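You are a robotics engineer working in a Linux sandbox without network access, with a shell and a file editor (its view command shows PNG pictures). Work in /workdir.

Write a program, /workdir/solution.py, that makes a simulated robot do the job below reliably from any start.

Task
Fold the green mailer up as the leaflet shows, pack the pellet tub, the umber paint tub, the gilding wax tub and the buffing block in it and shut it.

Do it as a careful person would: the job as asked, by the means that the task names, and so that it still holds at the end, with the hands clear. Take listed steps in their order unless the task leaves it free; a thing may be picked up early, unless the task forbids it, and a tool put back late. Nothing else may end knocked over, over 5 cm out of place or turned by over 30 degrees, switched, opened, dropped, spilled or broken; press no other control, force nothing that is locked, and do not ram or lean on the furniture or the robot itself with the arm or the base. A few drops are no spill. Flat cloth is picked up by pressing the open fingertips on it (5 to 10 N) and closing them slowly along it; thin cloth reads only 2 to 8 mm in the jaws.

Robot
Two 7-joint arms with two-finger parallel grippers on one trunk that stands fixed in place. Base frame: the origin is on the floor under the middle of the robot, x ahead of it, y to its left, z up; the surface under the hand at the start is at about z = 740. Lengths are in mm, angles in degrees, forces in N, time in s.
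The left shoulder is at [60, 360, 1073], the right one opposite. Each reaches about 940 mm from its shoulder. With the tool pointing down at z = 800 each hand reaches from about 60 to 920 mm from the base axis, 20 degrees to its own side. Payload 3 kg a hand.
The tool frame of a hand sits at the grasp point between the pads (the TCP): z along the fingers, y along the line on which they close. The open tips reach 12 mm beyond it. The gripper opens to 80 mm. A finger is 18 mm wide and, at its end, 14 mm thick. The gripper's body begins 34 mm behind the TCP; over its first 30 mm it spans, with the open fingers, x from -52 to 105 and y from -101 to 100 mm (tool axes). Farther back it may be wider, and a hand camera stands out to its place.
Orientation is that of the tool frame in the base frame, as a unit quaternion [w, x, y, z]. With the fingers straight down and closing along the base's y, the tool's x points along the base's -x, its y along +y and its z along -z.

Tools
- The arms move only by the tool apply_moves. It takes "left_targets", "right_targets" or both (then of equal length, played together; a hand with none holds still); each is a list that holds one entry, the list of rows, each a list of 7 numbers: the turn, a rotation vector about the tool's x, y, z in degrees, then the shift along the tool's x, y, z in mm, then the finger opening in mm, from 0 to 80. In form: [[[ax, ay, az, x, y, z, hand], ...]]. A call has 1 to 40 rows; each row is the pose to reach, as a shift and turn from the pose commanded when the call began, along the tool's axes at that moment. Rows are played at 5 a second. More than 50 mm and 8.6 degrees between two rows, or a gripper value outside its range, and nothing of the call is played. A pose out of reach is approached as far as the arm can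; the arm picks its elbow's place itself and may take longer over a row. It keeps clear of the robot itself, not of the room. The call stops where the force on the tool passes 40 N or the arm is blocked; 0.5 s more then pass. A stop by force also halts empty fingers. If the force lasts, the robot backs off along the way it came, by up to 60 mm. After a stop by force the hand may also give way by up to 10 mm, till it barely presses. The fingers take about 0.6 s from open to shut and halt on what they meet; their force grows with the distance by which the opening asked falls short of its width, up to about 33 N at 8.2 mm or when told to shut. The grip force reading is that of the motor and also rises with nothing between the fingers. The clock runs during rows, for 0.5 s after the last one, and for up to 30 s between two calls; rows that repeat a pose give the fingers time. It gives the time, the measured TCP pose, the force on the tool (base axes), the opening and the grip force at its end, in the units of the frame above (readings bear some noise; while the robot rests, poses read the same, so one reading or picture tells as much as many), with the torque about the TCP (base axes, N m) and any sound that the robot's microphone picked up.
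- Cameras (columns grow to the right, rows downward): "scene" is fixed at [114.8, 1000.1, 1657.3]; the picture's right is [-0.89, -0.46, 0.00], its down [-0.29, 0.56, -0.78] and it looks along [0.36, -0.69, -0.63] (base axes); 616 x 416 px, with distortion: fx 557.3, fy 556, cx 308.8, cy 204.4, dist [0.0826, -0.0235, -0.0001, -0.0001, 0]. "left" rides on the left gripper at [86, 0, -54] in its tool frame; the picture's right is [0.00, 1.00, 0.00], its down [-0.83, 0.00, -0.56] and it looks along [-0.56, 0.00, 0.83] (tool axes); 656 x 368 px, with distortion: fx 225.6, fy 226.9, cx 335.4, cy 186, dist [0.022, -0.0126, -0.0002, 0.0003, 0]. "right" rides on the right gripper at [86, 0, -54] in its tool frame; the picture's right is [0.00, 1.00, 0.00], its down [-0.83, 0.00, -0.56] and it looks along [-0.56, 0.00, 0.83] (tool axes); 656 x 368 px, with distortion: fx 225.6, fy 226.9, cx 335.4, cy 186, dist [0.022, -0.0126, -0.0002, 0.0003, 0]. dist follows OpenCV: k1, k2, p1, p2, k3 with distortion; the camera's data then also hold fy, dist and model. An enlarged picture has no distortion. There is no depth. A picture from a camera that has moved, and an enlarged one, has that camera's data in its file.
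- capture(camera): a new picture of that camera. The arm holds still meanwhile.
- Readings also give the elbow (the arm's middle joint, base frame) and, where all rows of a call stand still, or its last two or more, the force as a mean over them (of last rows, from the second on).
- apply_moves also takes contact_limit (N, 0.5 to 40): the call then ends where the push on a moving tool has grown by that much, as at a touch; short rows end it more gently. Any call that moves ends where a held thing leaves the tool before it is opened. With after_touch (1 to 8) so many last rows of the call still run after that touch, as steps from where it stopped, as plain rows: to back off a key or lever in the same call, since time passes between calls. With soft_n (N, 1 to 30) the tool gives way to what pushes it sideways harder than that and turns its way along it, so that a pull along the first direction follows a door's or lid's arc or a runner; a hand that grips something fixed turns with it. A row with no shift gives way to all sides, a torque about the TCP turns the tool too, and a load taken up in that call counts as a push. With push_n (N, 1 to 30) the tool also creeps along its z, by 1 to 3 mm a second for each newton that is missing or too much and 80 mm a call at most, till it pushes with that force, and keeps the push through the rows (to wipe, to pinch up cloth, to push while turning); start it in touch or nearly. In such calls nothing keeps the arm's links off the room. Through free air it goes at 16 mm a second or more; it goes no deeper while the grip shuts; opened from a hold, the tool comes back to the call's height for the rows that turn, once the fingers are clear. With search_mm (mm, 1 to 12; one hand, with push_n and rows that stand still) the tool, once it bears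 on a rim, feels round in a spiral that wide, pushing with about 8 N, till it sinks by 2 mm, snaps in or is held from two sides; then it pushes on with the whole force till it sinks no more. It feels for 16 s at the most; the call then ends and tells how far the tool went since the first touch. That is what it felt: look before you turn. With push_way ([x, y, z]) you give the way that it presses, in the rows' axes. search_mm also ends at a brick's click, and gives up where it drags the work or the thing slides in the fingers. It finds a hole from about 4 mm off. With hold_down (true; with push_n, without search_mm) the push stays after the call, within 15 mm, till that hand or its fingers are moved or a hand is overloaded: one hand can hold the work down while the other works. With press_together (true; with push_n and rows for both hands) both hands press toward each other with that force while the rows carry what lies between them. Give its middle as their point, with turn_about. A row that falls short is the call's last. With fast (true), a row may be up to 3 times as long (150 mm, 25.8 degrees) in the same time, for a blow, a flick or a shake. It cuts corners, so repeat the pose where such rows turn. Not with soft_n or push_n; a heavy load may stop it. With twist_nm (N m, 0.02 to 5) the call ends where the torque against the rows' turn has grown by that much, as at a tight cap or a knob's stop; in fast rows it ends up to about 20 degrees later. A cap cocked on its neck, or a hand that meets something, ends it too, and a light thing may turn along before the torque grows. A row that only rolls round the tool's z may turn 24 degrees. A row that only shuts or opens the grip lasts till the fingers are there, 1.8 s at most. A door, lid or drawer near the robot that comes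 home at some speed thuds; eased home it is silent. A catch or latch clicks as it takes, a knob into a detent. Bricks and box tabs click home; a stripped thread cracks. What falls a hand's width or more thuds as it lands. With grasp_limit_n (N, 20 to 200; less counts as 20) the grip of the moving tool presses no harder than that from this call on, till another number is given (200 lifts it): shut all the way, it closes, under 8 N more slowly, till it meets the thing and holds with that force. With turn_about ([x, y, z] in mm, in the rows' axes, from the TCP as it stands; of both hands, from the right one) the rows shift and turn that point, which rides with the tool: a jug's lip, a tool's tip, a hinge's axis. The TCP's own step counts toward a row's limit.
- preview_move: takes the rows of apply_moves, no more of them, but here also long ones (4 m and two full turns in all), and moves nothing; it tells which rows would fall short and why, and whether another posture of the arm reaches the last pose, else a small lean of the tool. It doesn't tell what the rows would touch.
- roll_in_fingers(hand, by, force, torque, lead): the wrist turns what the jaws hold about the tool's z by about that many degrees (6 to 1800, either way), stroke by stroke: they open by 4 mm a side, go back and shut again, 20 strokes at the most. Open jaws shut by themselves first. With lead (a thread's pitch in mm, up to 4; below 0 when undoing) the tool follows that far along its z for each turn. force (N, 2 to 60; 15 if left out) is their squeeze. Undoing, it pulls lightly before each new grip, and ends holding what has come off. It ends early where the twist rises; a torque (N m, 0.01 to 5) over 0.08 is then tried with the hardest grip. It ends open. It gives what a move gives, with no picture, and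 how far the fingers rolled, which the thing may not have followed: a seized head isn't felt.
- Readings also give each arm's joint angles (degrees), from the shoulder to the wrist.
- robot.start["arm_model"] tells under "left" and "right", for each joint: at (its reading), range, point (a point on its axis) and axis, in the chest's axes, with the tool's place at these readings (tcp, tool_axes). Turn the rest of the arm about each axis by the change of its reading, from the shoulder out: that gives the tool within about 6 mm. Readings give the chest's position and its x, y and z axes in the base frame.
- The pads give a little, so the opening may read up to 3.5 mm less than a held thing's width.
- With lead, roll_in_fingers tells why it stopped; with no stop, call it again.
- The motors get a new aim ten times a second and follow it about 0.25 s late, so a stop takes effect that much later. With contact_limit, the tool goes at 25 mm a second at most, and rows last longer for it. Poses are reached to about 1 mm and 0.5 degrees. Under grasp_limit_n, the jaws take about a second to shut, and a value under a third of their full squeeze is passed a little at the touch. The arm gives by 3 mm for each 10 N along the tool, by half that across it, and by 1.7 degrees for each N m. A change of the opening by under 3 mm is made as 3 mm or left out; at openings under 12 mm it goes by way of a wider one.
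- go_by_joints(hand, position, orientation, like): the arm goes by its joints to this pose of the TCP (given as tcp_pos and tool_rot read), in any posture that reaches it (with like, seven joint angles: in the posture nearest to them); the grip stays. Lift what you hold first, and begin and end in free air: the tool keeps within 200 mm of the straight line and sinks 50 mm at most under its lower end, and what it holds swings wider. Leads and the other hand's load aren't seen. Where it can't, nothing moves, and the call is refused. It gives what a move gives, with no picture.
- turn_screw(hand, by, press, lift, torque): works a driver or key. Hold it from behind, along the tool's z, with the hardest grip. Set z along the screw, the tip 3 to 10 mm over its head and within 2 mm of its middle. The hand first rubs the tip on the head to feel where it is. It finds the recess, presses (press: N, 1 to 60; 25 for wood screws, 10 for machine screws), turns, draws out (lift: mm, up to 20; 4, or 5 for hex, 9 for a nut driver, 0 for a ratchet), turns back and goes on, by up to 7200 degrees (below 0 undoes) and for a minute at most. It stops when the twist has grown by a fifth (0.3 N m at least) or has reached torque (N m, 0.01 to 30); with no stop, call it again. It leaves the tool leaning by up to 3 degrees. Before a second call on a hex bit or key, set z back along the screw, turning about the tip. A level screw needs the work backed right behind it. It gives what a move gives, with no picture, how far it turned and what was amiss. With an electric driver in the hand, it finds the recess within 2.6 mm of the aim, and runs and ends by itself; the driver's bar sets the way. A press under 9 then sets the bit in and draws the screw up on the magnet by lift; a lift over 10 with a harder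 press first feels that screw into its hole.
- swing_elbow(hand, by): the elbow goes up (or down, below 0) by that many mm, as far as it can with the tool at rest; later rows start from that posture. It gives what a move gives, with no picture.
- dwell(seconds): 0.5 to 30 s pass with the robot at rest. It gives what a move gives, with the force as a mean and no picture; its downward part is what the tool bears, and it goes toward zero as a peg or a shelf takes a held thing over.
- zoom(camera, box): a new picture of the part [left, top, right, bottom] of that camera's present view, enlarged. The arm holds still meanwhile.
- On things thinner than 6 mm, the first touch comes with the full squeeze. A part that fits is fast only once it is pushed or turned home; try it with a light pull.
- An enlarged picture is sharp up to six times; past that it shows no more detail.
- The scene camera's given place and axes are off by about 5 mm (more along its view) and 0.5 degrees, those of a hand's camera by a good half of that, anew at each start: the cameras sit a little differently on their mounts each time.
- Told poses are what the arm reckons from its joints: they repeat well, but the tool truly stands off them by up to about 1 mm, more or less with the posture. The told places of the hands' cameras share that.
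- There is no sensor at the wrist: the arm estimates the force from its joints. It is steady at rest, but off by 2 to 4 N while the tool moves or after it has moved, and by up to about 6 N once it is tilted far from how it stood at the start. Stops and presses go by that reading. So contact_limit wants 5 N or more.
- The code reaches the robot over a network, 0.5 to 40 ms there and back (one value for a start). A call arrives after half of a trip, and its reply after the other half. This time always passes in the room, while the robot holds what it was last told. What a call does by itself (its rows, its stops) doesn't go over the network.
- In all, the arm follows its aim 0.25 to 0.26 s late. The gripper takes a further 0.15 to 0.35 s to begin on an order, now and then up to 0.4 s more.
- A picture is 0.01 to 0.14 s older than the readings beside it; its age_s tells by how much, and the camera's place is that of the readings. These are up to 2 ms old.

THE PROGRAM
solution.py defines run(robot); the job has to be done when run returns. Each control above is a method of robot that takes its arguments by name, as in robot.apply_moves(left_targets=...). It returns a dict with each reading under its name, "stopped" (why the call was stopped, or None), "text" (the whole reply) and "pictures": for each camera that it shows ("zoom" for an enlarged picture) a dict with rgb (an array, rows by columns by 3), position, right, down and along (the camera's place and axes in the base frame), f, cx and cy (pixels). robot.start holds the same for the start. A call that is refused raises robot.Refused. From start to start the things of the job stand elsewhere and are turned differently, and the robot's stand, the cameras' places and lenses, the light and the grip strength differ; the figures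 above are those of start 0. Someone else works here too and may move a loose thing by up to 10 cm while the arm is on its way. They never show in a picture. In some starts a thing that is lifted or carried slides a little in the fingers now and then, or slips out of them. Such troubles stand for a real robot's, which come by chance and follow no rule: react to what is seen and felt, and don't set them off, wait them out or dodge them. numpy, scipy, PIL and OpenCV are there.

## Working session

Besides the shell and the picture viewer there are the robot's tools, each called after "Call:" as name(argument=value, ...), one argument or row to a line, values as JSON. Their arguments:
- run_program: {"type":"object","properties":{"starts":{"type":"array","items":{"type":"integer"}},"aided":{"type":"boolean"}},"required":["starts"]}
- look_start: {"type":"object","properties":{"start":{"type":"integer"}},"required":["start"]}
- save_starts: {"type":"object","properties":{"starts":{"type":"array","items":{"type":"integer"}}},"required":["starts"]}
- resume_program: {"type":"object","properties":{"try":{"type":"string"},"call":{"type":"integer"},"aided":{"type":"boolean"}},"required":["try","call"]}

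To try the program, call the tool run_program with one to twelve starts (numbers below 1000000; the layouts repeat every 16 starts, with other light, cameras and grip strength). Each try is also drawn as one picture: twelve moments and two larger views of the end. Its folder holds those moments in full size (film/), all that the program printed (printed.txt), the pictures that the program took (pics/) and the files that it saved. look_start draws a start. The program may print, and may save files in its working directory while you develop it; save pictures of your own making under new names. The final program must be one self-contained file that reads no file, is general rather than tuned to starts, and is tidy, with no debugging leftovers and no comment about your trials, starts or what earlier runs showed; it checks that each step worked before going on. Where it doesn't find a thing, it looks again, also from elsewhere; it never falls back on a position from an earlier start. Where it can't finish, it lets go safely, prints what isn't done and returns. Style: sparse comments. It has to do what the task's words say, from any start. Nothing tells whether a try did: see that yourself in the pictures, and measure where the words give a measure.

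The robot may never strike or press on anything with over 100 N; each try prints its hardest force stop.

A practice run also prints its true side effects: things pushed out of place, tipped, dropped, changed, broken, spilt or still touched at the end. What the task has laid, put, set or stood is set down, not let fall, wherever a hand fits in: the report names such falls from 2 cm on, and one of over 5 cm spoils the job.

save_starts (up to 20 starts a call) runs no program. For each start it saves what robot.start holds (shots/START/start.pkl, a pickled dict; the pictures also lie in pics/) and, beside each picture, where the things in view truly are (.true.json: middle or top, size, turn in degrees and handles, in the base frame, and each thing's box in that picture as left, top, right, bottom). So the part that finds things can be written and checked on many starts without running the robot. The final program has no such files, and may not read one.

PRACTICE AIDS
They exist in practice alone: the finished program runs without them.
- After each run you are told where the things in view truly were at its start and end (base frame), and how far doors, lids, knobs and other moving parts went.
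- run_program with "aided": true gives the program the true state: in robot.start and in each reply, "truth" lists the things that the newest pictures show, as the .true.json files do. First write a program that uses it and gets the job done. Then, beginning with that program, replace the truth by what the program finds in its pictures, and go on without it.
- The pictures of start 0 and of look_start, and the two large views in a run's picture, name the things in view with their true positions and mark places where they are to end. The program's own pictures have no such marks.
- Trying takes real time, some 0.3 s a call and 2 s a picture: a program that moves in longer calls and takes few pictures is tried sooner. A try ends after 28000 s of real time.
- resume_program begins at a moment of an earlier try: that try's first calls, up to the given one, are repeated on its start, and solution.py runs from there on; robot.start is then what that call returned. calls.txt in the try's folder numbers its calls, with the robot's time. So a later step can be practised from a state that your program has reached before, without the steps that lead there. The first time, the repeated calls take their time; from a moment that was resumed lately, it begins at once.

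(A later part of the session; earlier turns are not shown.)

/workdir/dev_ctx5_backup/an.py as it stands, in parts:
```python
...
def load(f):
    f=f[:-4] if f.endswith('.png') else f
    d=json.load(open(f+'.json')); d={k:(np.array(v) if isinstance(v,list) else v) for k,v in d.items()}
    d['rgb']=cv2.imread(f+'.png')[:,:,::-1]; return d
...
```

```bash
cd /workdir && ls runs/065_start9 runs/065_start1; cat runs/065_start9/log.txt | cut -c1-210 | head -330
```

```text
runs/065_start1:
calls.txt
data.pkl
film
film.png
log.txt
pics
printed.txt
solution.py

runs/065_start9:
calls.txt
data.pkl
film
film.png
log.txt
pics
printed.txt
solution.py
1 survey:255 M[-48,-1,1] y1 buf[100,-326,11] wax[-116,-264,11] pel[103,282,15] pai[94,-247,13] l[-89,160,320]F[1,0,-1]w80 r[-91,-160,320]F[0,-2,1]w80
4 survey:255 M[-48,-1,1] y1 l[-30,190,300]F[-1,0,0]w80 r[-30,-190,300]F[-1,0,2]w80
7 survey:255 M[-48,-1,1] y1 l[51,190,240]F[0,0,2]w80 r[50,-190,240]F[0,0,0]w80
10 look_for_things:699 M[67,0,1] y0 l[10,290,289]F[1,-1,0]w80
12 look_for_things:699 M[67,0,1] y0 r[10,-291,290]F[0,-2,1]w80
14 pick:711 M[67,0,1] y0 l[223,279,110]F[-1,-2,2]w73
16 pick:720 M[67,0,1] y0 l[223,280,48]F[-1,0,0]w73
17 pick:721 M[67,0,1] y0 l[223,279,12]F[1,0,2]w73
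18 pick:722 M[67,0,1] y0 l[223,279,11]F[1,0,2]w53
19 pick:726 M[67,0,1] y0 pel[223,279,30] l[223,279,26]F[0,0,-2]w53
20 move_aside:763 M[67,0,1] y0 pel[225,315,29] l[224,316,25]F[0,-2,1]w53
21 move_aside:764 M[67,0,1] y0 pel[225,316,16] l[224,316,13]F[0,-1,1]w53
22 move_aside:765 M[67,0,1] y0 l[224,316,13]F[0,-1,2]w65
23 move_aside:766 M[67,0,1] y0 l[224,315,110]F[2,0,-1]w65
24 look_for_things:699 M[67,0,1] y0 l[11,290,290]F[0,0,0]w80
26 pick:711 M[67,0,1] y0 r[-6,-262,110]F[-3,0,2]w57
28 pick:720 M[67,0,1] y0 r[-6,-263,47]F[-2,1,1]w57
29 pick:721 M[67,0,1] y0 r[-6,-262,12]F[-1,-1,0]w57
30 pick:722 M[67,0,1] y0 r[-6,-263,12]F[-2,-2,1]w36
31 pick:726 M[67,0,1] y0 wax[-6,-263,25] r[-6,-263,26]F[-1,1,-1]w36
32 move_aside:763 M[67,0,1] y0 wax[-41,-261,25] r[-40,-261,26]F[-1,1,0]w36
33 move_aside:764 M[67,0,1] y0 wax[-41,-261,12] r[-40,-260,13]F[0,0,1]w36
34 move_aside:765 M[67,0,1] y0 r[-40,-260,13]F[0,0,1]w49
35 move_aside:766 M[67,0,1] y0 r[-40,-260,111]F[-2,0,0]w49
36 look_for_things:699 M[67,0,1] y0 r[10,-291,290]F[-1,0,0]w80
38 look:684 M[67,0,1] y0 l[-60,180,330]F[1,-1,0]w80 r[-60,-180,330]F[-1,1,-1]w80
41 drag_blank:296 M[67,0,1] y0 l[152,167,14]F[1,0,-1]w0 r[-18,-169,14]F[0,0,0]w0
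42 drag_blank:299 M[67,0,1] y0 l[152,168,0]F[0,-1,1]w0  >> stopped in row 9 (left hand): the force on the tool changed by as much as was asked; the commanded pose now lies on the row's line,as far along as the 
43 drag_blank:301 M[67,0,1] y0 l[152,168,0]F[0,-1,0]w0
44 drag_blank:299 M[67,0,1] y0 r[-18,-169,1]F[-2,0,2]w0  >> stopped in row 9 (right hand): the force on the tool changed by as much as was asked; the commanded pose now lies on the row's line,as far along as th
45 drag_blank:301 M[67,0,1] y0 r[-18,-169,1]F[0,0,0]w0
46 drag_blank:303 M[4,0,1] y0 l[76,159,0]F[1,-1,1]w0 r[-76,-160,1]F[-1,0,1]w0
47 drag_blank:305 M[4,0,2] y0 l[80,163,119]F[0,0,0]w0 r[-80,-163,119]F[-1,1,0]w0
48 look:684 M[4,0,2] y0 l[-59,181,330]F[2,-1,0]w80 r[-59,-180,330]F[1,1,0]w80
51 raise_front_wall:314 M[0,0,2] y0 l[17,20,24]F[0,2,0]w80 r[-126,-169,201]F[0,0,0]w0
52 raise_front_wall:315 M[0,0,1] y0 l[17,21,5]F[-7,4,21]w80
53 raise_front_wall:317 M[0,0,1] y0 l[17,21,5]F[-7,4,20]w80 r[-135,-15,7]F[0,-1,1]w0
54 raise_front_wall:318 M[1,-1,1] y0 FW=3 l[19,20,6]F[-3,1,17]w80 r[-118,-15,-14]F[-2,-1,-2]w0
55 raise_front_wall:319 M[7,-2,1] y1 FW=1 r[-121,-12,-12]F[-4,3,-2]w0  >> stopped in row 2 (left hand): the force on the tool passed its limit at 45 N
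56 raise_front_wall:319 M[12,-4,1] y2 FW=122 l[23,18,5]F[-1,3,19]w80 r[-32,-17,34]F[-2,-1,2]w0
57 raise_front_wall:320 M[12,-4,1] y2 l[23,18,5]F[0,3,19]w80
58 raise_front_wall:321 M[12,-4,1] y2 FW=71 l[23,18,5]F[-1,3,19]w80 r[-115,-18,106]F[0,-1,0]w0
59 raise_front_wall:323 M[11,-4,1] y2 l[53,18,132]F[1,-2,-1]w80 r[-107,-153,198]F[-1,1,0]w0
60 look:684 M[11,-4,1] y2 l[-58,178,329]F[0,-1,0]w80 r[-56,-184,328]F[-1,-1,1]w80
63 raise_back_wall:359 M[0,0,1] y0 l[202,199,259]F[0,-1,1]w80
64 pinch_front_wall:328 M[4,1,1] y-1 FW=90 r[-55,47,32]F[0,0,6]w3
65 raise_back_wall:363 M[4,1,1] y0 l[261,127,90]F[-1,0,1]w80
66 raise_back_wall:364 M[5,-8,47] y0 t17 r[-55,26,91]F[0,1,1]w3
67 raise_back_wall:365 M[5,-9,47] y0 t17 l[258,33,71]F[0,-1,0]w80
68 raise_back_wall:366 M[4,1,8] y0 t6 BW=3 FW=96 L=2 l[253,40,70]F[2,-2,0]w80 r[-54,46,32]F[-2,-2,5]w3
69 let_go:336 M[5,0,8] y0 t6 FW=72 r[-55,46,30]F[-1,0,0]w44
70 let_go:337 M[4,3,9] y-1 t7 r[-62,46,101]F[1,0,1]w44
71 raise_back_wall:368 M[3,3,8] y-1 t7 r[4,-19,17]F[0,1,0]w80
72 raise_back_wall:369 M[3,3,1] y-1 BW=10 L=7 l[250,39,70]F[2,-2,1]w80 r[5,-19,3]F[-6,-3,16]w80
73 raise_back_wall:370 M[3,3,1] y-1 BW=87 TF=-2 l[65,39,207]F[4,0,0]w80 r[5,-19,3]F[-6,-3,16]w80
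74 raise_back_wall:372 M[3,3,1] y-1 BW=40 L=1 l[209,39,144]F[1,0,2]w80 r[5,-19,3]F[-6,-3,16]w80
75 raise_back_wall:373 M[2,2,2] y-1 r[-17,-124,88]F[-1,0,-2]w80
76 raise_back_wall:377 M[0,1,2] y-1 r[3,-202,11]F[-2,-1,0]w70
77 raise_back_wall:378 M[0,1,1] y0 r[3,-201,3]F[-9,-3,22]w70
78 raise_back_wall:380 M[0,2,1] y0 L=12 l[-68,39,148]F[4,1,3]w80 r[4,-201,3]F[-7,-2,22]w70
79 raise_back_wall:381 M[0,2,1] y0 RBE=-3 r[4,-201,3]F[-5,-2,22]w70
80 raise_back_wall:382 M[0,2,2] y0 L=1 RBE=-1 l[170,127,179]F[1,-2,0]w80 r[4,-201,3]F[-5,-1,22]w70
81 raise_back_wall:384 M[0,2,2] y0 BW=79 l[82,238,279]F[0,-1,2]w80 r[3,-201,118]F[-1,1,-1]w70
82 look:684 M[0,2,2] y0 l[-58,178,329]F[0,0,1]w80 r[-57,-184,328]F[0,0,0]w80
85 pinch_front_wall:328 M[4,-2,1] y0 BW=75 FW=90 r[-55,-34,35]F[0,-1,3]w3
86 slide_box:343 M[28,0,2] y-2 BW=73 r[-32,-31,35]F[-1,1,5]w3
87 slide_box:344 M[28,0,1] y-2 FW=71 r[-32,-31,34]F[0,0,2]w44
88 slide_box:345 M[28,0,1] y-2 r[-39,-31,104]F[-1,1,1]w44
89 look:684 M[28,0,1] y-2 l[-57,177,329]F[-1,-1,0]w80 r[-57,-184,328]F[-1,1,0]w80
92 pinch_front_wall:328 M[4,-2,1] y0 FW=90 r[-55,-64,35]F[0,-2,3]w3
93 fold_ears:399 M[4,-2,2] y0 l[-75,180,30]F[0,1,0]w80
94 fold_ears:400 M[4,-2,1] y0 LFE=143 l[-20,117,30]F[0,1,2]w80
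95 fold_ears:401 M[4,-2,1] y0
96 fold_ears:402 M[4,-2,2] y0 LFE=83 l[-26,201,100]F[1,1,0]w80
97 fold_ears:399 M[4,-2,1] y0 LBE=7 l[123,163,34]F[1,2,1]w80
98 fold_ears:400 M[4,-2,1] y0 LBE=139 l[31,117,33]F[1,2,2]w80
99 fold_ears:401 M[4,-2,1] y0 LBE=137
100 fold_ears:402 M[4,-2,2] y0 LBE=80 l[51,199,103]F[0,0,0]w80
101 let_go:336 M[4,-2,1] y0 FW=71 r[-55,-64,34]F[1,0,0]w44
102 let_go:337 M[4,-2,1] y0 r[-62,-64,104]F[2,1,-1]w44
103 look:684 M[4,-2,1] y0 l[-58,178,329]F[1,-1,1]w80 r[-57,-184,329]F[1,1,1]w80
106 pinch_front_wall:328 M[3,4,1] y0 FW=90 L=-0 l[-57,58,36]F[-1,1,4]w3
107 fold_ears:399 M[3,3,2] y0 r[-74,-185,29]F[1,-1,-1]w80
108 fold_ears:400 M[3,4,1] y0 RFE=134 r[-19,-123,29]F[0,0,1]w80
109 fold_ears:401 M[2,4,1] y0
110 fold_ears:402 M[2,3,1] y0 RFE=78 r[-25,-207,99]F[1,0,0]w80
111 fold_ears:399 M[3,3,2] y0 RBE=1 r[124,-169,33]F[0,0,-2]w80
112 fold_ears:400 M[3,4,1] y0 RBE=131 r[33,-123,34]F[0,-1,1]w80
113 fold_ears:401 M[3,4,1] y0
114 fold_ears:402 M[3,3,2] y0 BW=76 RBE=76 r[52,-205,103]F[1,-1,-1]w80
115 let_go:336 M[3,3,1] y0 FW=72 l[-57,58,35]F[0,1,0]w44
116 let_go:337 M[3,3,1] y0 l[-64,59,105]F[1,0,0]w44
117 look:684 M[3,3,1] y0 l[-57,178,329]F[1,-1,0]w80 r[-57,-184,328]F[0,0,0]w80
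120 pinch_front_wall:328 M[3,2,2] y0 BW=74 FW=90 l[-56,58,35]F[0,1,1]w3
121 raise_side_wall:414 M[3,2,2] y0 r[-2,-194,17]F[-1,1,-1]w0
122 raise_side_wall:415 M[3,2,1] y0 r[-1,-194,6]F[-4,-1,17]w0
123 raise_side_wall:416 M[4,-23,69] y0 t42 RFE=85 ROW=40 RWT=2 l[-57,-4,132]F[-1,3,0]w3 r[-1,-194,6]F[-2,0,16]w0
124 raise_side_wall:417 M[3,-23,70] y0 t42 r[-1,-194,6]F[0,-1,16]w0
125 raise_side_wall:418 M[3,-11,51] y0 t30 ROW=30 RWT=0 l[-57,20,108]F[-2,-1,2]w3 r[-1,-194,6]F[-1,-1,16]w0
126 raise_side_wall:419 M[3,-10,51] y0 t30 r[-3,-250,53]F[0,0,0]w0
127 raise_side_wall:420 M[3,2,1] y0 ROW=15 l[-57,58,35]F[-1,-2,4]w3
128 raise_side_wall:424 M[3,2,2] y0 RFE=78 r[-2,-179,40]F[1,1,-1]w80
129 raise_side_wall:425 M[3,2,2] y0 RBE=87 RFE=89 RIW=6 ROW=84 RWT=7 r[-2,-61,113]F[0,-1,0]w80
130 raise_side_wall:426 M[3,2,2] y0
131 raise_side_wall:427 M[3,2,2] y0 RFE=86 RIW=1 r[-2,-196,184]F[0,0,-1]w80
132 let_go:336 M[3,2,1] y0 FW=72 RWT=1 l[-57,59,35]F[0,0,1]w44
133 let_go:337 M[3,2,1] y0 l[-64,59,104]F[0,1,-1]w44
134 look:684 M[3,2,1] y0 RFE=78 ROW=44 l[-57,178,329]F[1,-1,0]w80 r[-56,-184,328]F[0,2,-1]w80
137 hold_ears:444 M[0,-1,1] y-1 BW=72 l[2,88,76]F[3,1,1]w76
138 hold_ears:449 M[0,-1,1] y-1 BW=87 FW=87 l[3,89,63]F[2,0,14]w46
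139 roll_side_wall:471 M[0,-1,1] y-1 ROW=38 l[3,89,63]F[2,-1,14]w46 r[-2,-222,34]F[1,1,0]w50
140 roll_side_wall:472 M[0,-1,1] y-1 RIW=4 ROW=82 RWT=4 l[3,89,63]F[1,0,13]w46 r[-2,-148,92]F[0,-1,2]w50
141 roll_side_wall:473 M[0,-1,1] y-1 RBE=90 RFE=90 RIW=10 ROW=90 RWT=82 l[3,88,63]F[1,-1,13]w46 r[-1,-83,61]F[1,-1,2]w50
142 roll_side_wall:474 M[0,-1,1] y-1 RIW=48 RWT=99 l[3,88,63]F[1,0,13]w46 r[-1,-91,20]F[0,0,3]w50
143 roll_side_wall:475 M[0,-5,2] y-1 LBE=73 LFE=77 RIW=64 RWT=97 l[3,87,63]F[1,-2,12]w46 r[-2,-93,18]F[-1,6,1]w24
144 click_side_wall:482 M[2,-8,1] y0 LBE=66 LFE=67 RIW=102 RWT=70 l[3,88,63]F[2,-1,11]w46 r[2,-100,19]F[-3,-3,6]w14
145 click_side_wall:483 M[2,-7,2] y0 RIW=98 RWT=82 l[3,89,63]F[2,1,12]w45 r[2,-102,16]F[0,-3,2]w9  >> heard: click,click
146 click_side_wall:484 M[2,-7,1] y0 l[3,89,63]F[2,1,12]w45 r[1,-100,17]F[0,0,0]w21
147 click_side_wall:485 M[2,-7,1] y0 RIW=96 l[3,89,63]F[2,1,12]w45 r[1,-100,20]F[-1,-1,1]w21
148 lock_side:818 M[2,-7,1] y0 l[3,89,63]F[2,1,12]w45 r[1,-99,93]F[0,-1,0]w30
149 lock_side:823 M[2,-7,1] y0 BW=88 l[3,89,63]F[2,0,12]w45 r[-36,-223,198]F[2,1,0]w30
150 leave_level:455 M[2,-7,1] y0 l[-48,238,219]F[1,0,1]w46
151 look:684 M[2,-7,1] y0 l[-57,178,329]F[0,0,-1]w80 r[-56,-183,328]F[-1,2,2]w80
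154 pinch_front_wall:328 M[5,0,2] y0 FW=90 r[-55,-64,34]F[1,0,0]w3
155 raise_side_wall:414 M[4,0,2] y0 l[-3,187,18]F[0,0,0]w0
156 raise_side_wall:415 M[4,0,2] y0 l[-2,188,6]F[-4,-1,15]w0
157 raise_side_wall:416 M[8,27,73] y0 t36 FW=85 LBE=68 LFE=70 LOW=23 LWT=13 l[0,192,6]F[4,7,9]w0 r[-54,-6,137]F[-13,-20,16]w4
158 raise_side_wall:417 M[6,28,69] y-1 t38 FW=88 LBE=75 LFE=82 LIW=2 LOW=31 LWT=5 l[1,192,6]F[2,7,11]w0
159 raise_side_wall:418 M[5,16,50] y-1 t26 LBE=79 LOW=21 LWT=3 l[0,191,6]F[1,5,12]w0 r[-55,-26,107]F[1,1,3]w3
160 raise_side_wall:419 M[5,16,49] y0 t26 l[-3,244,55]F[1,-1,1]w0
161 raise_side_wall:420 M[5,1,6] y0 t2 FW=90 LOW=12 r[-54,-64,35]F[0,0,4]w3
162 raise_side_wall:424 M[4,1,5] y0 t2 l[-3,173,41]F[0,2,0]w80
163 raise_side_wall:425 M[5,1,5] y-1 t2 LIW=5 LOW=88 LWT=6 l[-3,56,114]F[0,2,0]w80
164 raise_side_wall:426 M[5,1,5] y-1 t2
165 raise_side_wall:427 M[4,1,5] y0 t2 LIW=1 l[-3,190,185]F[-1,0,-1]w80
166 let_go:336 M[4,1,1] y0 r[-55,-64,34]F[0,2,0]w44
167 let_go:337 M[4,1,1] y0 r[-62,-64,104]F[0,2,-1]w44
168 look:684 M[4,1,1] y0 LFE=86 LWT=1 l[-58,178,329]F[1,1,0]w80 r[-56,-184,328]F[0,2,-1]w80
171 pinch_front_wall:328 M[5,-1,2] y0 r[-55,-64,34]F[0,1,1]w3
172 roll_side_wall:471 M[5,-2,2] y-1 LOW=56 l[-3,193,73]F[0,2,1]w50  >> stopped in row 15 (left hand): the force on the tool passed its limit at 40 N
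173 roll_side_wall:471 M[2,-1,3] y-1 t1 LIW=3 LOW=58 LWT=4 l[-4,189,76]F[1,5,6]w50 r[-58,-62,36]F[2,-5,0]w3
174 roll_side_wall:472 M[0,3,3] y0 t1 LFE=89 LOW=86 l[-5,143,93]F[1,2,-1]w50
175 roll_side_wall:473 M[0,3,3] y0 t1 LBE=90 LIW=10 LOW=90 LWT=81 l[-6,79,61]F[0,2,3]w50
176 roll_side_wall:474 M[0,3,3] y0 t1 LIW=41 LWT=99 l[-6,87,20]F[2,-2,4]w50
177 roll_side_wall:475 M[0,3,3] y0 t1 LIW=61 l[-5,91,19]F[2,-1,2]w25
178 click_side_wall:482 M[2,0,3] y-1 t1 LIW=108 LWT=72 l[-2,96,20]F[-2,3,6]w9
179 click_side_wall:483 M[2,1,4] y0 LIW=100 LWT=80 l[-2,96,17]F[1,4,1]w9  >> heard: click,click
180 click_side_wall:484 M[0,3,3] y0 t1 l[-2,95,18]F[1,1,1]w20
181 click_side_wall:485 M[0,3,3] y0 t1 LIW=97 LWT=83 l[-2,95,21]F[-1,0,-1]w20
182 lock_side:818 M[0,3,3] y0 t1 l[-2,96,94]F[0,-1,0]w30
183 let_go:336 M[0,3,1] y0 r[-59,-60,36]F[0,1,0]w44
184 let_go:337 M[0,3,1] y0 r[-66,-60,106]F[1,0,0]w44
185 look:684 M[0,3,1] y0 l[-60,180,329]F[1,1,1]w80 r[-60,-179,331]F[0,-1,0]w80
188 look_for_things:699 M[0,0,1] y0 l[10,290,289]F[0,-1,-1]w80
190 look_for_things:699 M[0,0,1] y0 r[10,-289,290]F[0,-1,0]w80
192 look:684 M[0,0,1] y0 l[-61,180,329]F[1,0,0]w80 r[-61,-179,331]F[0,0,0]w80
195 pick:711 M[0,0,1] y0 l[166,318,109]F[0,-1,1]w73
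197 pick:720 M[0,0,1] y0 l[166,318,46]F[-1,0,0]w73
198 pick:721 M[0,0,1] y0 l[165,318,12]F[0,1,1]w73
199 pick:722 M[0,0,1] y0 l[165,318,11]F[0,1,1]w53
200 pick:726 M[0,0,1] y0 pel[166,318,29] l[165,318,25]F[0,1,0]w53
201 pack:840 M[0,0,1] y0 pel[-1,27,37] l[-1,28,33]F[1,1,1]w53
202 pack:841 M[0,0,1] y0 pel[0,27,20] l[0,28,16]F[-1,0,1]w53
203 pack:842 M[0,0,1] y0 l[0,28,16]F[0,0,2]w61
204 pack:846 M[2,1,1] y0 pel[32,37,18] l[-4,49,18]F[-1,-1,1]w23
205 pack:848 M[2,1,1] y0 l[-11,49,17]F[0,0,1]w23
206 pack:849 M[2,1,1] y0 l[-16,0,114]F[0,2,-1]w80
208 look:684 M[2,1,1] y0 l[-60,181,330]F[1,-2,-2]w80 r[-60,-179,330]F[-1,0,0]w80
211 pick:711 M[0,0,1] y0 r[144,-247,111]F[-2,-1,1]w57
213 pick:720 M[0,0,1] y0 r[144,-247,48]F[1,0,1]w57
214 pick:721 M[0,0,1] y0 r[144,-248,13]F[-1,-2,1]w57
215 pick:722 M[0,0,1] y0 r[145,-248,13]F[-1,-2,1]w36
216 pick:726 M[0,0,1] y0 pai[144,-248,27] r[144,-247,26]F[-1,0,0]w36
217 pack:840 M[0,0,1] y0 pai[-8,-10,34] r[-8,-9,34]F[1,-2,1]w36
218 pack:841 M[0,0,1] y0 pai[-9,-10,17] r[-9,-9,17]F[0,0,1]w36
219 pack:842 M[0,0,1] y0 r[-9,-9,18]F[0,2,1]w44
220 pack:846 M[3,0,1] y0 pel[34,44,18] pai[36,-2,16] r[9,0,18]F[1,1,0]w17
221 pack:848 M[3,0,1] y0 r[4,0,18]F[0,0,0]w17
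222 pack:849 M[3,0,1] y0 r[-15,1,115]F[0,0,0]w80
224 look:684 M[3,0,1] y0 l[-60,181,329]F[1,0,0]w80 r[-60,-179,330]F[-1,0,-1]w80
227 pick:711 M[0,0,1] y0 r[-105,-260,111]F[-1,-1,0]w59
229 pick:720 M[0,0,1] y0 r[-105,-259,48]F[0,-1,1]w59
230 pick:721 M[0,0,1] y0 r[-105,-259,13]F[-1,-1,1]w59
231 pick:722 M[0,0,1] y0 r[-105,-259,13]F[-1,-1,1]w36
232 pick:726 M[0,0,1] y0 wax[-105,-259,25] r[-105,-259,27]F[0,1,-2]w36
233 pack:840 M[0,0,1] y0 wax[-25,38,32] r[-27,38,34]F[1,-1,0]w36
234 pack:841 M[0,0,1] y0 wax[-25,38,16] r[-26,38,17]F[-2,0,2]w36
235 pack:842 M[0,0,1] y0 r[-26,38,17]F[-2,0,2]w45
236 pack:849 M[0,0,1] y0 r[-16,1,114]F[-1,2,0]w80
238 look:684 M[0,0,1] y0 l[-59,180,330]F[-1,-1,0]w80 r[-60,-180,330]F[0,1,-1]w80
241 pick:711 M[0,0,1] y0 r[145,-326,110]F[1,0,0]w56
243 pick:720 M[0,0,1] y0 r[145,-326,48]F[1,-1,0]w56
244 pick:721 M[0,0,1] y0 r[145,-326,12]F[-3,-1,1]w56
245 pick:722 M[0,0,1] y0 r[145,-326,12]F[-3,-1,1]w36
246 pick:726 M[0,0,1] y0 buf[145,-328,25] r[145,-327,27]F[1,-1,1]w36
247 pack:840 M[0,0,1] y0 buf[-12,-41,33] r[-12,-40,35]F[0,-1,-1]w36
248 pack:841 M[0,0,1] y0 buf[-12,-41,16] r[-12,-40,17]F[-1,0,0]w36
249 pack:842 M[0,0,1] y0 r[-12,-40,17]F[-1,0,1]w44
250 pack:849 M[0,0,1] y0 r[-16,0,115]F[1,-1,1]w80
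252 look:684 M[0,0,1] y0 l[-60,180,329]F[0,-1,-1]w80 r[-60,-180,331]F[-1,-1,1]w80
255 fold_wing:499 M[0,0,1] y0 l[59,50,200]F[1,-1,1]w3
256 fold_wing:504 M[0,0,1] y0 RLW=2 r[113,-155,130]F[1,1,-1]w80
257 fold_wing:505 M[-1,1,2] y0 RLW=163 TF=1 r[37,-103,129]F[-2,-1,0]w80
258 fold_wing:506 M[-1,1,2] y0
259 fold_wing:507 M[0,0,2] y0 RLW=96 r[14,-204,151]F[-1,0,0]w80
260 fold_wing:509 M[0,0,1] y0 l[60,50,200]F[0,0,0]w50
261 fold_wing:510 M[0,0,1] y0 l[59,50,264]F[-1,1,-2]w50
262 look:684 M[0,0,1] y0 l[-60,180,329]F[1,-1,-2]w80 r[-60,-179,331]F[0,1,0]w80
265 fold_wing:499 M[0,0,1] y0 r[59,-49,201]F[0,1,0]w3
266 fold_wing:504 M[0,-1,2] y0 BW=90 LLW=4 l[113,155,130]F[2,1,1]w80
267 fold_wing:505 M[-1,-1,2] y0 LLW=162 l[36,102,129]F[-1,2,1]w80
268 fold_wing:506 M[0,0,2] y0
269 fold_wing:507 M[0,0,2] y0 LLW=96 l[13,204,149]F[1,0,1]w80
270 fold_wing:509 M[0,0,1] y0 r[59,-49,201]F[0,1,-1]w50
271 fold_wing:510 M[0,0,1] y0 r[59,-49,265]F[0,0,0]w50
272 look:684 M[0,0,1] y0 l[-60,180,329]F[1,0,-2]w80 r[-60,-179,330]F[-2,1,0]w80
275 hold_box:529 M[0,0,1] y0 l[-1,92,80]F[2,-1,1]w70
276 hold_box:530 M[0,0,1] y0 LIW=91 LWT=88 l[0,91,69]F[1,-1,16]w70
277 crease_tuck:547 M[0,0,1] y0 LIW=89 LWT=91 l[0,91,69]F[1,-1,15]w70 r[59,1,195]F[0,0,1]w3
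278 crease_tuck:550 M[0,0,1] y0 L=-4 TF=41 l[1,91,69]F[2,-1,14]w70 r[62,1,191]F[-2,-3,4]w3
279 crease_tuck:551 M[1,0,1] y0 l[1,91,69]F[2,-1,15]w70
280 crease_tuck:552 M[1,0,1] y0 L=-0 TF=25 l[1,91,69]F[2,-1,15]w70 r[54,1,194]F[-1,0,1]w3
281 crease_tuck:553 M[1,0,1] y0 TF=20 l[1,91,69]F[2,-1,15]w70 r[54,1,193]F[-1,1,-2]w80
282 crease_tuck:554 M[1,0,1] y0 l[1,91,69]F[1,-2,15]w70 r[67,0,179]F[-2,0,3]w80
283 crease_tuck:556 M[1,0,1] y0 BW=88 L=-3 TF=108 l[1,91,69]F[2,-1,14]w70 r[59,1,133]F[-2,0,1]w80
284 crease_tuck:557 M[1,0,1] y0 l[1,91,69]F[2,-1,15]w70
285 crease_tuck:558 M[1,0,1] y0 L=-1 TF=63 l[1,91,69]F[2,-1,15]w70 r[54,1,233]F[0,-1,-1]w80
286 lower_lid:568 M[1,0,1] y0 l[1,91,69]F[2,-1,14]w70 r[98,1,147]F[-1,0,2]w60
287 lower_lid:569 M[1,0,1] y0 L=84 TF=60 l[1,91,69]F[3,-1,14]w70 r[-24,1,68]F[1,0,4]w60
288 lower_lid:570 M[1,0,1] y0 l[1,91,69]F[3,-1,14]w70
289 lower_lid:571 M[1,0,1] y0 BW=91 L=50 l[1,91,69]F[2,-1,14]w70 r[-21,-119,260]F[1,1,0]w60
290 leave_level:455 M[1,0,1] y0 l[-50,240,219]F[0,1,-1]w70
291 look:684 M[1,0,1] y0 l[-60,180,330]F[1,1,-1]w80 r[-60,-179,330]F[0,3,0]w80
294 shut_lid:590 M[0,0,1] y0 l[81,0,44]F[0,0,1]w0 r[-110,-119,221]F[-1,-1,-1]w60
295 shut_lid:592 M[-2,0,1] y0 L=55 l[71,0,38]F[0,0,0]w0 r[-74,-9,130]F[0,0,-2]w60
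296 shut_lid:593 M[0,0,1] y0 TF=114 r[-50,-8,85]F[-4,1,-1]w60
297 shut_lid:595 M[2,0,1] y0 buf[-9,-41,14] L=68 TF=105 l[78,-1,30]F[2,1,8]w0 r[-58,-9,68]F[-5,0,-1]w60
298 shut_lid:596 M[0,0,1] y0 TF=103 r[-116,-9,79]F[0,1,-1]w60
299 shut_lid:598 M[0,0,1] y0 L=75 TF=100 l[80,0,23]F[-1,-1,3]w0
300 shut_lid:598 M[0,0,1] y0 L=81 TF=97 l[82,0,20]F[0,1,2]w0
301 shut_lid:598 M[0,0,1] y0 L=87 TF=92 l[84,0,17]F[1,0,3]w0
302 shut_lid:598 M[0,0,1] y0 L=91 TF=89 l[85,0,15]F[1,0,4]w0
303 shut_lid:602 M[0,0,1] y0
304 shut_lid:604 M[0,0,1] y0 l[112,-1,146]F[-1,0,0]w0 r[-111,-120,220]F[-1,1,-1]w60
305 look:684 M[0,0,1] y0 l[-60,180,329]F[0,-1,0]w80 r[-60,-179,331]F[0,-1,-1]w80
```

```bash
cd /workdir && for r in 065_start6 065_start5 065_start1 063_start6 064_start6; do echo == $r; grep -h -E "reach|stopped|meet|block" runs/$r/log.txt | cut -c1-420; cat runs/$r/printed.txt; done; grep -n "reach" runs/065_start9/calls.txt | head; sed -n 1,12p runs/065_start9/calls.txt | cut -c1-250
```

```text
== 065_start6
42 drag_blank:299 M[67,0,1] y0 l[152,168,0]F[0,1,0]w0  >> stopped in row 9 (left hand): the force on the tool changed by as much as was asked; the commanded pose now lies on the row's line,as far along as the tool got
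44 drag_blank:299 M[67,0,1] y0 r[-18,-168,0]F[0,0,1]w0  >> stopped in row 9 (right hand): the force on the tool changed by as much as was asked; the commanded pose now lies on the row's line,as far along as the tool got
47 drag_blank:305 M[3,1,1] y1 l[80,163,41]F[0,1,-1]w0 r[-80,-164,38]F[0,2,0]w0  >> right hand out of reach: row 2 (row 2: joint 4 at its end (1 is at the shoulder); short by 4.0 mm and 0.0 degrees)
48 back_out:223 M[3,1,1] y1 l[80,164,33]F[1,0,1]w0 r[-81,-162,40]F[-1,1,1]w0  >> right hand out of reach: row 1 (row 1: joint 4 at its end (1 is at the shoulder); short by 5.0 mm and 0.0 degrees)
50 back_out:228 M[3,1,1] y1 l[81,165,70]F[1,0,-1]w40 r[-80,-162,42]F[-2,1,1]w40  >> right hand out of reach: row 1 (row 1: joint 4 at its end (1 is at the shoulder); short by 28.0 mm and 0.0 degrees)
sliding the blank to the table edge: the right hand cannot get there
Not done: the right hand cannot get there at call 50
== 065_start5
18 drag_blank:299 M[153,-44,1] y126 l[239,123,1]F[2,1,3]w0  >> stopped in row 9 (left hand): the force on the tool changed by as much as was asked; the commanded pose now lies on the row's line,as far along as the tool got
20 drag_blank:299 M[153,-44,1] y126 r[68,-211,0]F[0,0,1]w0  >> stopped in row 9 (right hand): the force on the tool changed by as much as was asked; the commanded pose now lies on the row's line,as far along as the tool got
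22 drag_blank:303 M[130,-51,1] y98 l[276,46,1]F[3,1,1]w0 r[-18,-147,1]F[0,0,0]w0  >> left hand out of reach: row 23 (row 23: the arm is stretched; short by 5.0 mm and 1.0 degrees)
23 back_out:223 M[123,-38,2] y93 l[277,45,2]F[7,3,1]w0 r[-31,-121,1]F[-4,-5,1]w0  >> left hand out of reach: row 3 (row 3: the arm is stretched; short by 4.0 mm and 1.0 degrees)
30 drag_blank:299 M[126,2,2] y92 l[-46,78,1]F[1,1,2]w0  >> stopped in row 9 (left hand): the force on the tool changed by as much as was asked; the commanded pose now lies on the row's line,as far along as the tool got
32 drag_blank:299 M[126,2,2] y92 r[236,-153,0]F[0,1,2]w0  >> stopped in row 9 (right hand): the force on the tool changed by as much as was asked; the commanded pose now lies on the row's line,as far along as the tool got
33 drag_blank:301 M[131,10,2] y96 pel[136,322,15] r[277,-100,0]F[0,0,0]w0  >> right hand out of reach: row 4 (row 4: the arm is stretched; short by 10.0 mm and 4.0 degrees)
40 drag_blank:299 M[128,18,2] y101 l[277,134,1]F[2,2,2]w0  >> stopped in row 8 (left hand): the force on the tool changed by as much as was asked; the commanded pose now lies on the row's line,as far along as the tool got
42 drag_blank:299 M[128,18,2] y101 r[-21,-98,0]F[0,0,2]w0  >> stopped in row 9 (right hand): the force on the tool changed by as much as was asked; the commanded pose now lies on the row's line,as far along as the tool got
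49 drag_blank:296 M[116,17,2] y87 l[-47,110,149]F[1,0,2]w0 r[276,-79,151]F[0,0,1]w0  >> right hand out of reach: row 11 (row 11: the arm is stretched; short by 4.0 mm and 1.0 degrees)
50 back_out:223 M[116,17,2] y87 l[-47,110,180]F[2,0,2]w0 r[276,-78,67]F[0,0,0]w0  >> right hand out of reach: row 10 (row 10: the arm is stretched; short by 10.0 mm and 0.0 degrees)
56 drag_blank:296 M[116,17,2] y87 l[22,120,4]F[2,0,1]w10 r[274,-78,154]F[0,0,0]w0  >> right hand out of reach: row 11 (row 11: the arm is stretched; short by 5.0 mm and 1.0 degrees) | stopped in row 12 (left hand): the force on the tool passed its limit at 40 N
57 back_out:223 M[116,18,2] y87 l[-47,110,150]F[4,1,1]w0 r[277,-78,151]F[0,0,0]w0  >> right hand out of reach: row 17 (row 17: the arm is stretched; short by 3.0 mm and 0.0 degrees)
59 back_out:228 M[116,18,2] y87 l[-21,112,117]F[2,-1,1]w80 r[275,-79,175]F[0,0,0]w80  >> right hand out of reach: row 4 (row 4: the arm is stretched; short by 9.0 mm and 0.0 degrees)
sliding the blank to the table edge: the left hand cannot get there
sliding the blank to the table edge: the right hand cannot get there
height 0.6
sliding the blank to the table edge: the right hand cannot get there
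sliding the blank to the table edge: the right hand cannot get there
Not done: the right hand cannot get there at call 59
== 065_start1
42 drag_blank:299 M[67,-1,1] y0 l[153,167,0]F[0,0,0]w0  >> stopped in row 9 (left hand): the force on the tool changed by as much as was asked; the commanded pose now lies on the row's line,as far along as the tool got
44 drag_blank:299 M[67,-1,1] y0 r[-19,-168,0]F[-2,1,-1]w0  >> stopped in row 9 (right hand): the force on the tool changed by as much as was asked; the commanded pose now lies on the row's line,as far along as the tool got
55 raise_front_wall:319 M[9,-2,1] y1 FW=0 r[-120,-13,-13]F[-1,2,0]w0  >> stopped in row 2 (left hand): the force on the tool passed its limit at 55 N
157 raise_side_wall:416 M[8,19,63] y0 t34 FW=86 LFE=75 LOW=28 LWT=6 l[-2,192,6]F[2,4,11]w0 r[-55,-14,126]F[-9,-12,7]w3  >> right hand out of reach: row 9 (row 9: the arm would meet the other arm; short by 15.0 mm and 5.0 degrees)
172 raise_side_wall:414 M[2,-6,2] y-2 LFE=84 LIW=44 LOW=2 LWT=25 l[-2,193,52]F[0,3,3]w10  >> stopped in row 14 (left hand): the force on the tool passed its limit at 40 N
175 raise_side_wall:416 M[-2,16,65] y0 t39 LBE=83 LOW=41 l[-6,189,5]F[-5,4,10]w0 r[-60,-7,124]F[0,-2,-1]w3  >> right hand out of reach: row 9 (row 9: the arm would meet the other arm; short by 14.0 mm and 5.0 degrees)
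192 raise_side_wall:416 M[0,20,63] y0 t39 LBE=83 LFE=86 LOW=39 l[-5,188,4]F[-2,0,9]w0 r[-59,-4,127]F[0,-2,-1]w3  >> right hand out of reach: row 9 (row 9: the arm would meet the other arm; short by 10.0 mm and 3.0 degrees)
height 0.0
Not done: raising the left wall at call 205
== 063_start6
DONE
== 064_start6
[0.1, 0.1, 1072.8]
-40 18 - - - - -
-40 22 286b - - - -
-40 26 298b - - - -
-40 30 310b 292j - - -
-40 35 310b 310b - - -
-40 40 316j 310j 310j - -
100 18 - - - - -
100 22 286b - - - -
100 26 298b - - - -
100 30 310b 298b - - -
100 35 310b 310b - - -
100 40 310b 310b 310b - -
DONE
1 1.8 s apply_moves
2 1.8 s capture
3 1.8 s capture
4 4.8 s apply_moves
5 4.8 s capture
6 4.8 s capture
7 6.8 s apply_moves
8 6.8 s capture
9 6.8 s capture
10 11.0 s apply_moves
11 11.0 s capture
12 15.1 s apply_moves
```

```bash
cd /workdir && cat dev/lay.py; python3 dev/lay.py 2>&1 | head -60
```

```text
import json,glob,numpy as np,cv2
def truth(s):
    d={}
    for f in sorted(glob.glob(f'/workdir/shots/{s}/pics/*.true.json')):
        j=json.load(open(f)); j=j if isinstance(j,list) else j.get('things',j)
        for t in j: d[t['name']]=t
    return d
half=[(-117,0),(-117,95),(-115,95),(-113,124),(-100,149),(-61,149),(-61,163),(-54,219),(54,219),(61,163),(61,149),(100,149),(113,124),(115,95),(118,87),(124,105),(142,120),(167,135.5),(208,135.5),(224,87),(231,82.5),(263,82.5),(283,62),(283,0)]
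OUT=np.array(half+[(x,-y) for x,y in half[::-1]],float)
def rect(c,s,a):
    a=np.radians(a);R=np.array([[np.cos(a),-np.sin(a)],[np.sin(a),np.cos(a)]])
    return np.array([(-1,-1),(1,-1),(1,1),(-1,1)])*np.array(s[:2])/2@R.T+c[:2]
if __name__=='__main__':
    ims=[]
    for s in range(16):
        d=truth(s); im=np.full((260,400,3),255,np.uint8)
        px=lambda P: np.int32(np.c_[200-(np.atleast_2d(P)[:,1]-50)*.29,260-(np.atleast_2d(P)[:,0]-230)*.29])
        m=d['green mailer']
        if 'packing board' not in d: d['packing board']=dict(centre=[m['centre'][0]+91,m['centre'][1],744],size=[700,460,9],yaw=-90,guess=1)
        a=np.radians(m['yaw']+90); R=np.array([[np.cos(a),-np.sin(a)],[np.sin(a),np.cos(a)]])
        for n,t in d.items():
            if 'mailer' in n or t['centre'][2]<735: continue
            col={'pellet tub':(0,0,255),'umber paint tub':(0,70,140),'gilding wax tub':(0,200,255),'buffing block':(200,0,200)}.get(n,(140,140,140))
            cv2.polylines(im,[px(rect(np.array(t['centre']),t['size'],t['yaw']))],True,col,1 if col[0]==140 else 2)
        cv2.polylines(im,[px(OUT@R.T+m['centre'][:2])],True,(0,130,0),1)
        cv2.putText(im,str(s),(5,20),0,.6,(0,0,0),1); cv2.rectangle(im,(0,0),(399,259),(0,0,0),1); ims.append(im)
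        B=d['packing board']; rel=lambda n: (np.round(np.array(d[n]['centre'][:2])-[B['centre'][0]-146,B['centre'][1]]).astype(int).tolist(),d[n]['tilt']) if n in d else None
        print(s,'?'*B.get('guess',0),B['centre'],B['yaw']+90,'M',rel('green mailer')[0],m['yaw']+90,*[rel(n) for n in('pellet tub','umber paint tub','gilding wax tub','buffing block')])
    cv2.imwrite('/workdir/pics/lay.png',np.vstack([np.hstack(ims[i:i+4]) for i in range(0,16,4)]))
0 ? [627.0, 149.0, 744] 0 M [55, 0] 0.0 ([203, 325], 0) ([122, -361], 21) ([-11, -331], 0) ([220, -223], 0)
1  [580.0, 191.0, 744.0] -1.0 M [55, 1] -1.0 ([199, 268], 0) ([-38, -204], 0) ([175, -249], 0) ([179, -324], 0)
2 ? [579.0, 25.0, 744] 0 M [55, 0] 0.0 ([173, 293], 0) ([179, -330], 0) ([245, -258], 0) ([157, -237], 0)
3  [583.0, 139.0, 744.0] 1.0 M [54, -2] 1.0 ([170, 320], 0) ([103, -394], 0) ([155, -332], 0) ([76, -291], 0)
4  [641.0, 73.0, 744.0] 0.0 M [35, -19] 5.0 ([166, 239], 0) ([32, -282], 0) ([57, -439], 0) ([230, -307], 0)
5  [687.0, 20.0, 744.0] 1.0 M [142, -44] 127.0 ([123, 273], 0) ([202, -299], 0) ([152, -365], 17) ([24, -371], 17)
6  [530.0, -25.0, 744.0] 0.0 M [55, 0] 0.0 ([179, 260], 0) ([7, -362], 20) ([227, -286], 0) ([154, -328], 0)
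7  [636.0, 123.0, 744.0] -1.0 M [23, 17] -1.0 ([149, 300], 0) ([130, -361], 20) ([35, -283], 0) ([170, -209], 0)
8  [580.0, 75.0, 744.0] 0.0 M [72, 32] -11.0 ([240, 230], 0) ([45, -257], 0) ([118, -372], 0) ([160, -242], 0)
9  [639.0, 166.0, 744.0] 1.0 M [55, -2] 1.0 ([206, 281], 0) ([197, -248], 0) ([-13, -265], 0) ([203, -327], 0)
10 ? [630.0, 25.0, 744] 0 M [55, 0] 0.0 ([215, 227], 0) ([4, -347], 0) ([237, -178], 0) ([108, -313], 0)
11  [676.0, -20.0, 744.0] 0.0 M [55, 0] 0.0 ([224, 224], 0) ([231, -333], 0) ([-11, -360], 21) ([83, -353], 13)
12 ? [709.0, 157.0, 744] 0 M [55, 0] 20.0 ([117, 302], 0) ([-27, -384], 0) ([176, -255], 0) ([155, -320], 0)
13  [548.0, 51.0, 744.0] 0.0 M [146, -44] 110.0 ([189, 332], 0) ([-45, -223], 0) ([73, -359], 23) ([173, -311], 0)
14 ? [593.0, 77.0, 744] 0 M [55, 0] 0.0 ([199, 265], 0) ([21, -326], 0) ([183, -274], 0) ([187, -359], 17)
15 ? [568.0, 193.0, 744] 0 M [55, 0] -3.0 ([200, 247], 0) ([12, -266], 0) ([230, -212], 0) ([153, -282], 0)
```

```bash
cd /workdir && python3 -c "
import pickle,numpy as np
s=pickle.load(open('shots/6/start.pkl','rb'))
print(s.keys())
m=s['arm_model']['left']
print(m.keys() if isinstance(m,dict) else type(m))
import json;print(json.dumps(m,default=str)[:1800])
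for k in range(16):
  s=pickle.load(open(f'shots/{k}/start.pkl','rb')); print(k,s['chest position'] if 'chest position' in s else [x for x in s if 'chest' in x], s['left_tcp_pos'], s['right_tcp_pos'], s['left_tool_rot'], s['right_tool_rot'], np.round(s['pictures']['scene']['position']))
"; grep -n "class Kin" -A32 dev/lib0.py
```

```text
dict_keys(['stopped', 'text', 'time_s', 'left_tcp_pos', 'left_tool_rot', 'left_contact_force', 'left_torque', 'left_grip_width', 'left_grip_force', 'left_joint angles', 'left_elbow', 'right_tcp_pos', 'right_tool_rot', 'right_contact_force', 'right_torque', 'right_grip_width', 'right_grip_force', 'right_joint angles', 'right_elbow', 'chest position', 'chest axes', 'pictures', 'arm_model'])
dict_keys(['at', 'range', 'point', 'axis', 'slides', 'tcp', 'tool_axes'])
{"at": [29.32, -2.23, 4.98, 131.39, 0.26, 50.82, 34.14], "range": [[-164.0, 164.0], [-99.0, 99.0], [-164.0, 164.0], [6.0, 174.0], [-164.0, 164.0], [-33.0, 179.0], [-209.0, 119.0]], "point": [[60.0, 360.0, 0.0], [60.0, 360.0, 0.0], [49.3, 366.0, 315.8], [117.4, 319.6, 319.0], [406.7, 122.9, 140.4], [406.7, 122.9, 140.4], [479.5, 73.5, 33.4]], "axis": [[0.0, 0.0, -1.0], [0.4897, 0.8719, 0.0], [0.034, -0.0191, -0.9992], [0.5635, 0.8261, 0.0034], [-0.6417, 0.4351, 0.6316], [0.5611, 0.8277, -0.0002], [-0.0001, 0.0003, 1.0]], "slides": [false, false, false, false, false, false, false], "tcp": [479.6, 73.5, -66.6], "tool_axes": [[-1.0, -0.0002, -0.0001], [-0.0002, 1.0, -0.0003], [0.0001, -0.0003, -1.0]]}
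0 [0.0, -0.0, 1072.9] [450.8, 260.9, 1082.2] [537.8, -148.1, 1046.5] [0.0, -0.001, 1.0, 0.0] [0.001, 0.0, 1.0, 0.0] [ 115. 1000. 1657.]
1 [-0.1, -0.1, 1073.1] [522.8, 316.5, 1041.5] [683.3, -133.2, 1040.7] [-0.001, -0.001, 1.0, 0.0] [0.0, 0.0, 1.0, 0.0] [   4. 1020. 1610.]
2 [-0.1, 0.0, 1073.1] [653.3, 215.8, 1001.1] [484.3, -211.6, 1018.2] [0.0, -0.001, 1.0, 0.0] [0.0, 0.0, 1.0, 0.0] [ -34. -874. 1494.]
3 [0.0, 0.1, 1072.9] [530.2, 208.3, 994.8] [667.5, -195.5, 1006.2] [0.0, 0.0, 1.0, 0.0] [0.0, 0.0, 1.0, 0.0] [  28. 1068. 1557.]
4 [-0.0, 0.0, 1073.2] [661.2, 221.1, 1063.7] [447.7, -287.7, 1063.6] [0.0, 0.0, 1.0, 0.0] [0.0, 0.0, 1.0, 0.0] [ 270.  860. 1735.]
5 [0.2, 0.0, 1073.0] [577.8, 178.3, 1004.2] [613.7, -325.7, 1007.4] [0.0, 0.0, 1.0, 0.0] [0.0, -0.001, 1.0, 0.0] [ 195. -877. 1737.]
6 [0.1, 0.1, 1072.8] [479.6, 73.4, 1006.3] [520.6, -380.5, 1059.0] [0.0, 0.0, 1.0, 0.0] [0.0, 0.001, 1.0, 0.0] [ 241.  663. 1418.]
7 [-0.0, -0.0, 1073.1] [567.6, 284.9, 1050.7] [611.1, -259.2, 1078.0] [0.001, 0.0, 1.0, 0.0] [0.0, 0.0, 1.0, 0.0] [ 218.  879. 1802.]
8 [0.0, -0.1, 1072.9] [518.4, 207.2, 985.4] [611.4, -249.6, 1041.2] [0.0, -0.001, 1.0, 0.0] [0.0, 0.0, 1.0, 0.0] [ 171.  819. 1754.]
9 [-0.0, 0.1, 1073.0] [510.7, 258.5, 997.0] [658.1, -140.6, 995.4] [-0.001, -0.002, 1.0, 0.0] [0.0, 0.0, 1.0, 0.0] [ 214.  716. 1379.]
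10 [0.0, 0.1, 1072.9] [542.4, 212.6, 1031.0] [567.6, -333.4, 1054.6] [-0.001, 0.0, 1.0, 0.0] [-0.001, 0.0, 1.0, 0.0] [ 363.  566. 1594.]
11 [-0.1, -0.0, 1073.2] [668.3, 166.2, 1012.4] [546.6, -384.9, 1061.0] [0.0, 0.0, 1.0, 0.001] [-0.001, 0.001, 1.0, 0.0] [ 239.  638. 1851.]
12 [-0.0, -0.1, 1072.9] [435.7, 276.0, 1090.4] [638.3, -225.1, 1061.3] [-0.001, -0.001, 1.0, 0.0] [0.0, 0.0, 1.0, 0.0] [  55. 1344. 1959.]
13 [0.1, -0.0, 1072.9] [520.0, 133.5, 995.4] [483.5, -238.2, 1085.9] [0.0, 0.0, 1.0, 0.0] [0.0, 0.0, 1.0, 0.0] [ 131.  600. 1511.]
14 [-0.0, 0.0, 1072.9] [588.9, 241.3, 1048.2] [582.9, -280.4, 1016.6] [0.0, -0.001, 1.0, 0.0] [0.0, -0.001, 1.0, 0.0] [  263. -1030.  1521.]
15 [-0.0, 0.0, 1073.0] [536.9, 395.0, 1063.3] [561.6, -122.4, 1069.3] [0.0, -0.001, 1.0, 0.0] [0.0, 0.0, 1.0, 0.0] [ 452.  794. 1530.]
121:class Kin:
122-    def __init__(s,start,h):
123-        m=start['arm_model'][h]; C=np.array(start['chest axes']).T; c=np.array(start['chest position'])
124-        s.q0=np.array(m['at']); s.lim=np.array(m['range'])
125-        s.P=P=np.array(m['point'])@C.T+c; A=np.array(m['axis'])@C.T; s.A=A=A/np.linalg.norm(A,axis=1)[:,None]
126-        s.T0=T=pose(C@np.array(m['tcp'])+c,C@np.array(m['tool_axes']).T)
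127-        W=P[4]; f=A[4]*np.sign(A[4]@(W-P[3])); n=A[5]
128-        b=[(2,P[0]+(P[2]-P[0])*t,65) for t in np.linspace(0,.8,5)]
129-        b+=[(3,P[3]+A[3]*t,62) for t in (-55,0,55)]
130-        b+=[(4,W-f*t,57) for t in (340,300,260,220)]
131-        b+=[(4,W-f*t+n*o,r) for t,o,r in ((180,35,50),(140,65,40),(100,80,35),(60,85,35),(0,80,48))]
132-        b+=[(5,W+n*o,50) for o in (-5,40)]
133-        up=-T[:3,2]
134-        b+=[(5,T[:3,3]+up*t,47) for t in (175,210,230)]+[(5,(W+T[:3,3]+up*207)/2,50)]
135-        b+=[(6,T[:3,3]+up*t,46) for t in (125,150)]
136-        loc=[((0,y,z),r) for y in (-78,-52,-26,0,26,52,78) for z,r in ((-57,26),(-82,29))]+[((-36,0,-64),25),((95,0,-66),21),((60,0,-83),8)]
137-        loc+=[((-40,-45,-128),30),((0,75,-112),22)]
138-        b+=[(6,T[:3,:3]@p+T[:3,3],r) for p,r in loc]
139-        s.link=np.array([k for k,_,_ in b]); s.C=np.array([p for _,p,_ in b]); s.r=np.array([r for *_,r in b],float)
140-    def chain(s,q):
141-        T=np.eye(4); out=[]
142-        for a,p,d in zip(s.A,s.P,np.radians(q-s.q0)):
143-            R=cv2.Rodrigues(a*d)[0]; T=T@pose(p-R@p,R); out.append(T)
144-        return np.array(out)
145-    def balls(s,q):
146-        G=s.chain(q)[s.link]; return np.einsum('nij,nj->ni',G[:,:3,:3],s.C)+G[:,:3,3]
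147-    def ik(s,T,q,it=60):
148-        q=np.array(q,float)
149-        for _ in range(it):
150-            G=s.chain(q); E=G[-1]@s.T0
151-            e=np.r_[(T[:3,3]-E[:3,3])/300,cv2.Rodrigues(T[:3,:3]@E[:3,:3].T)[0].ravel()]
152-            if np.abs(e).max()<5e-4: return q,True
153-            a=np.einsum('nij,nj->ni',G[:,:3,:3],s.A); p=np.einsum('nij,nj->ni',G[:,:3,:3],s.P)+G[:,:3,3]
```

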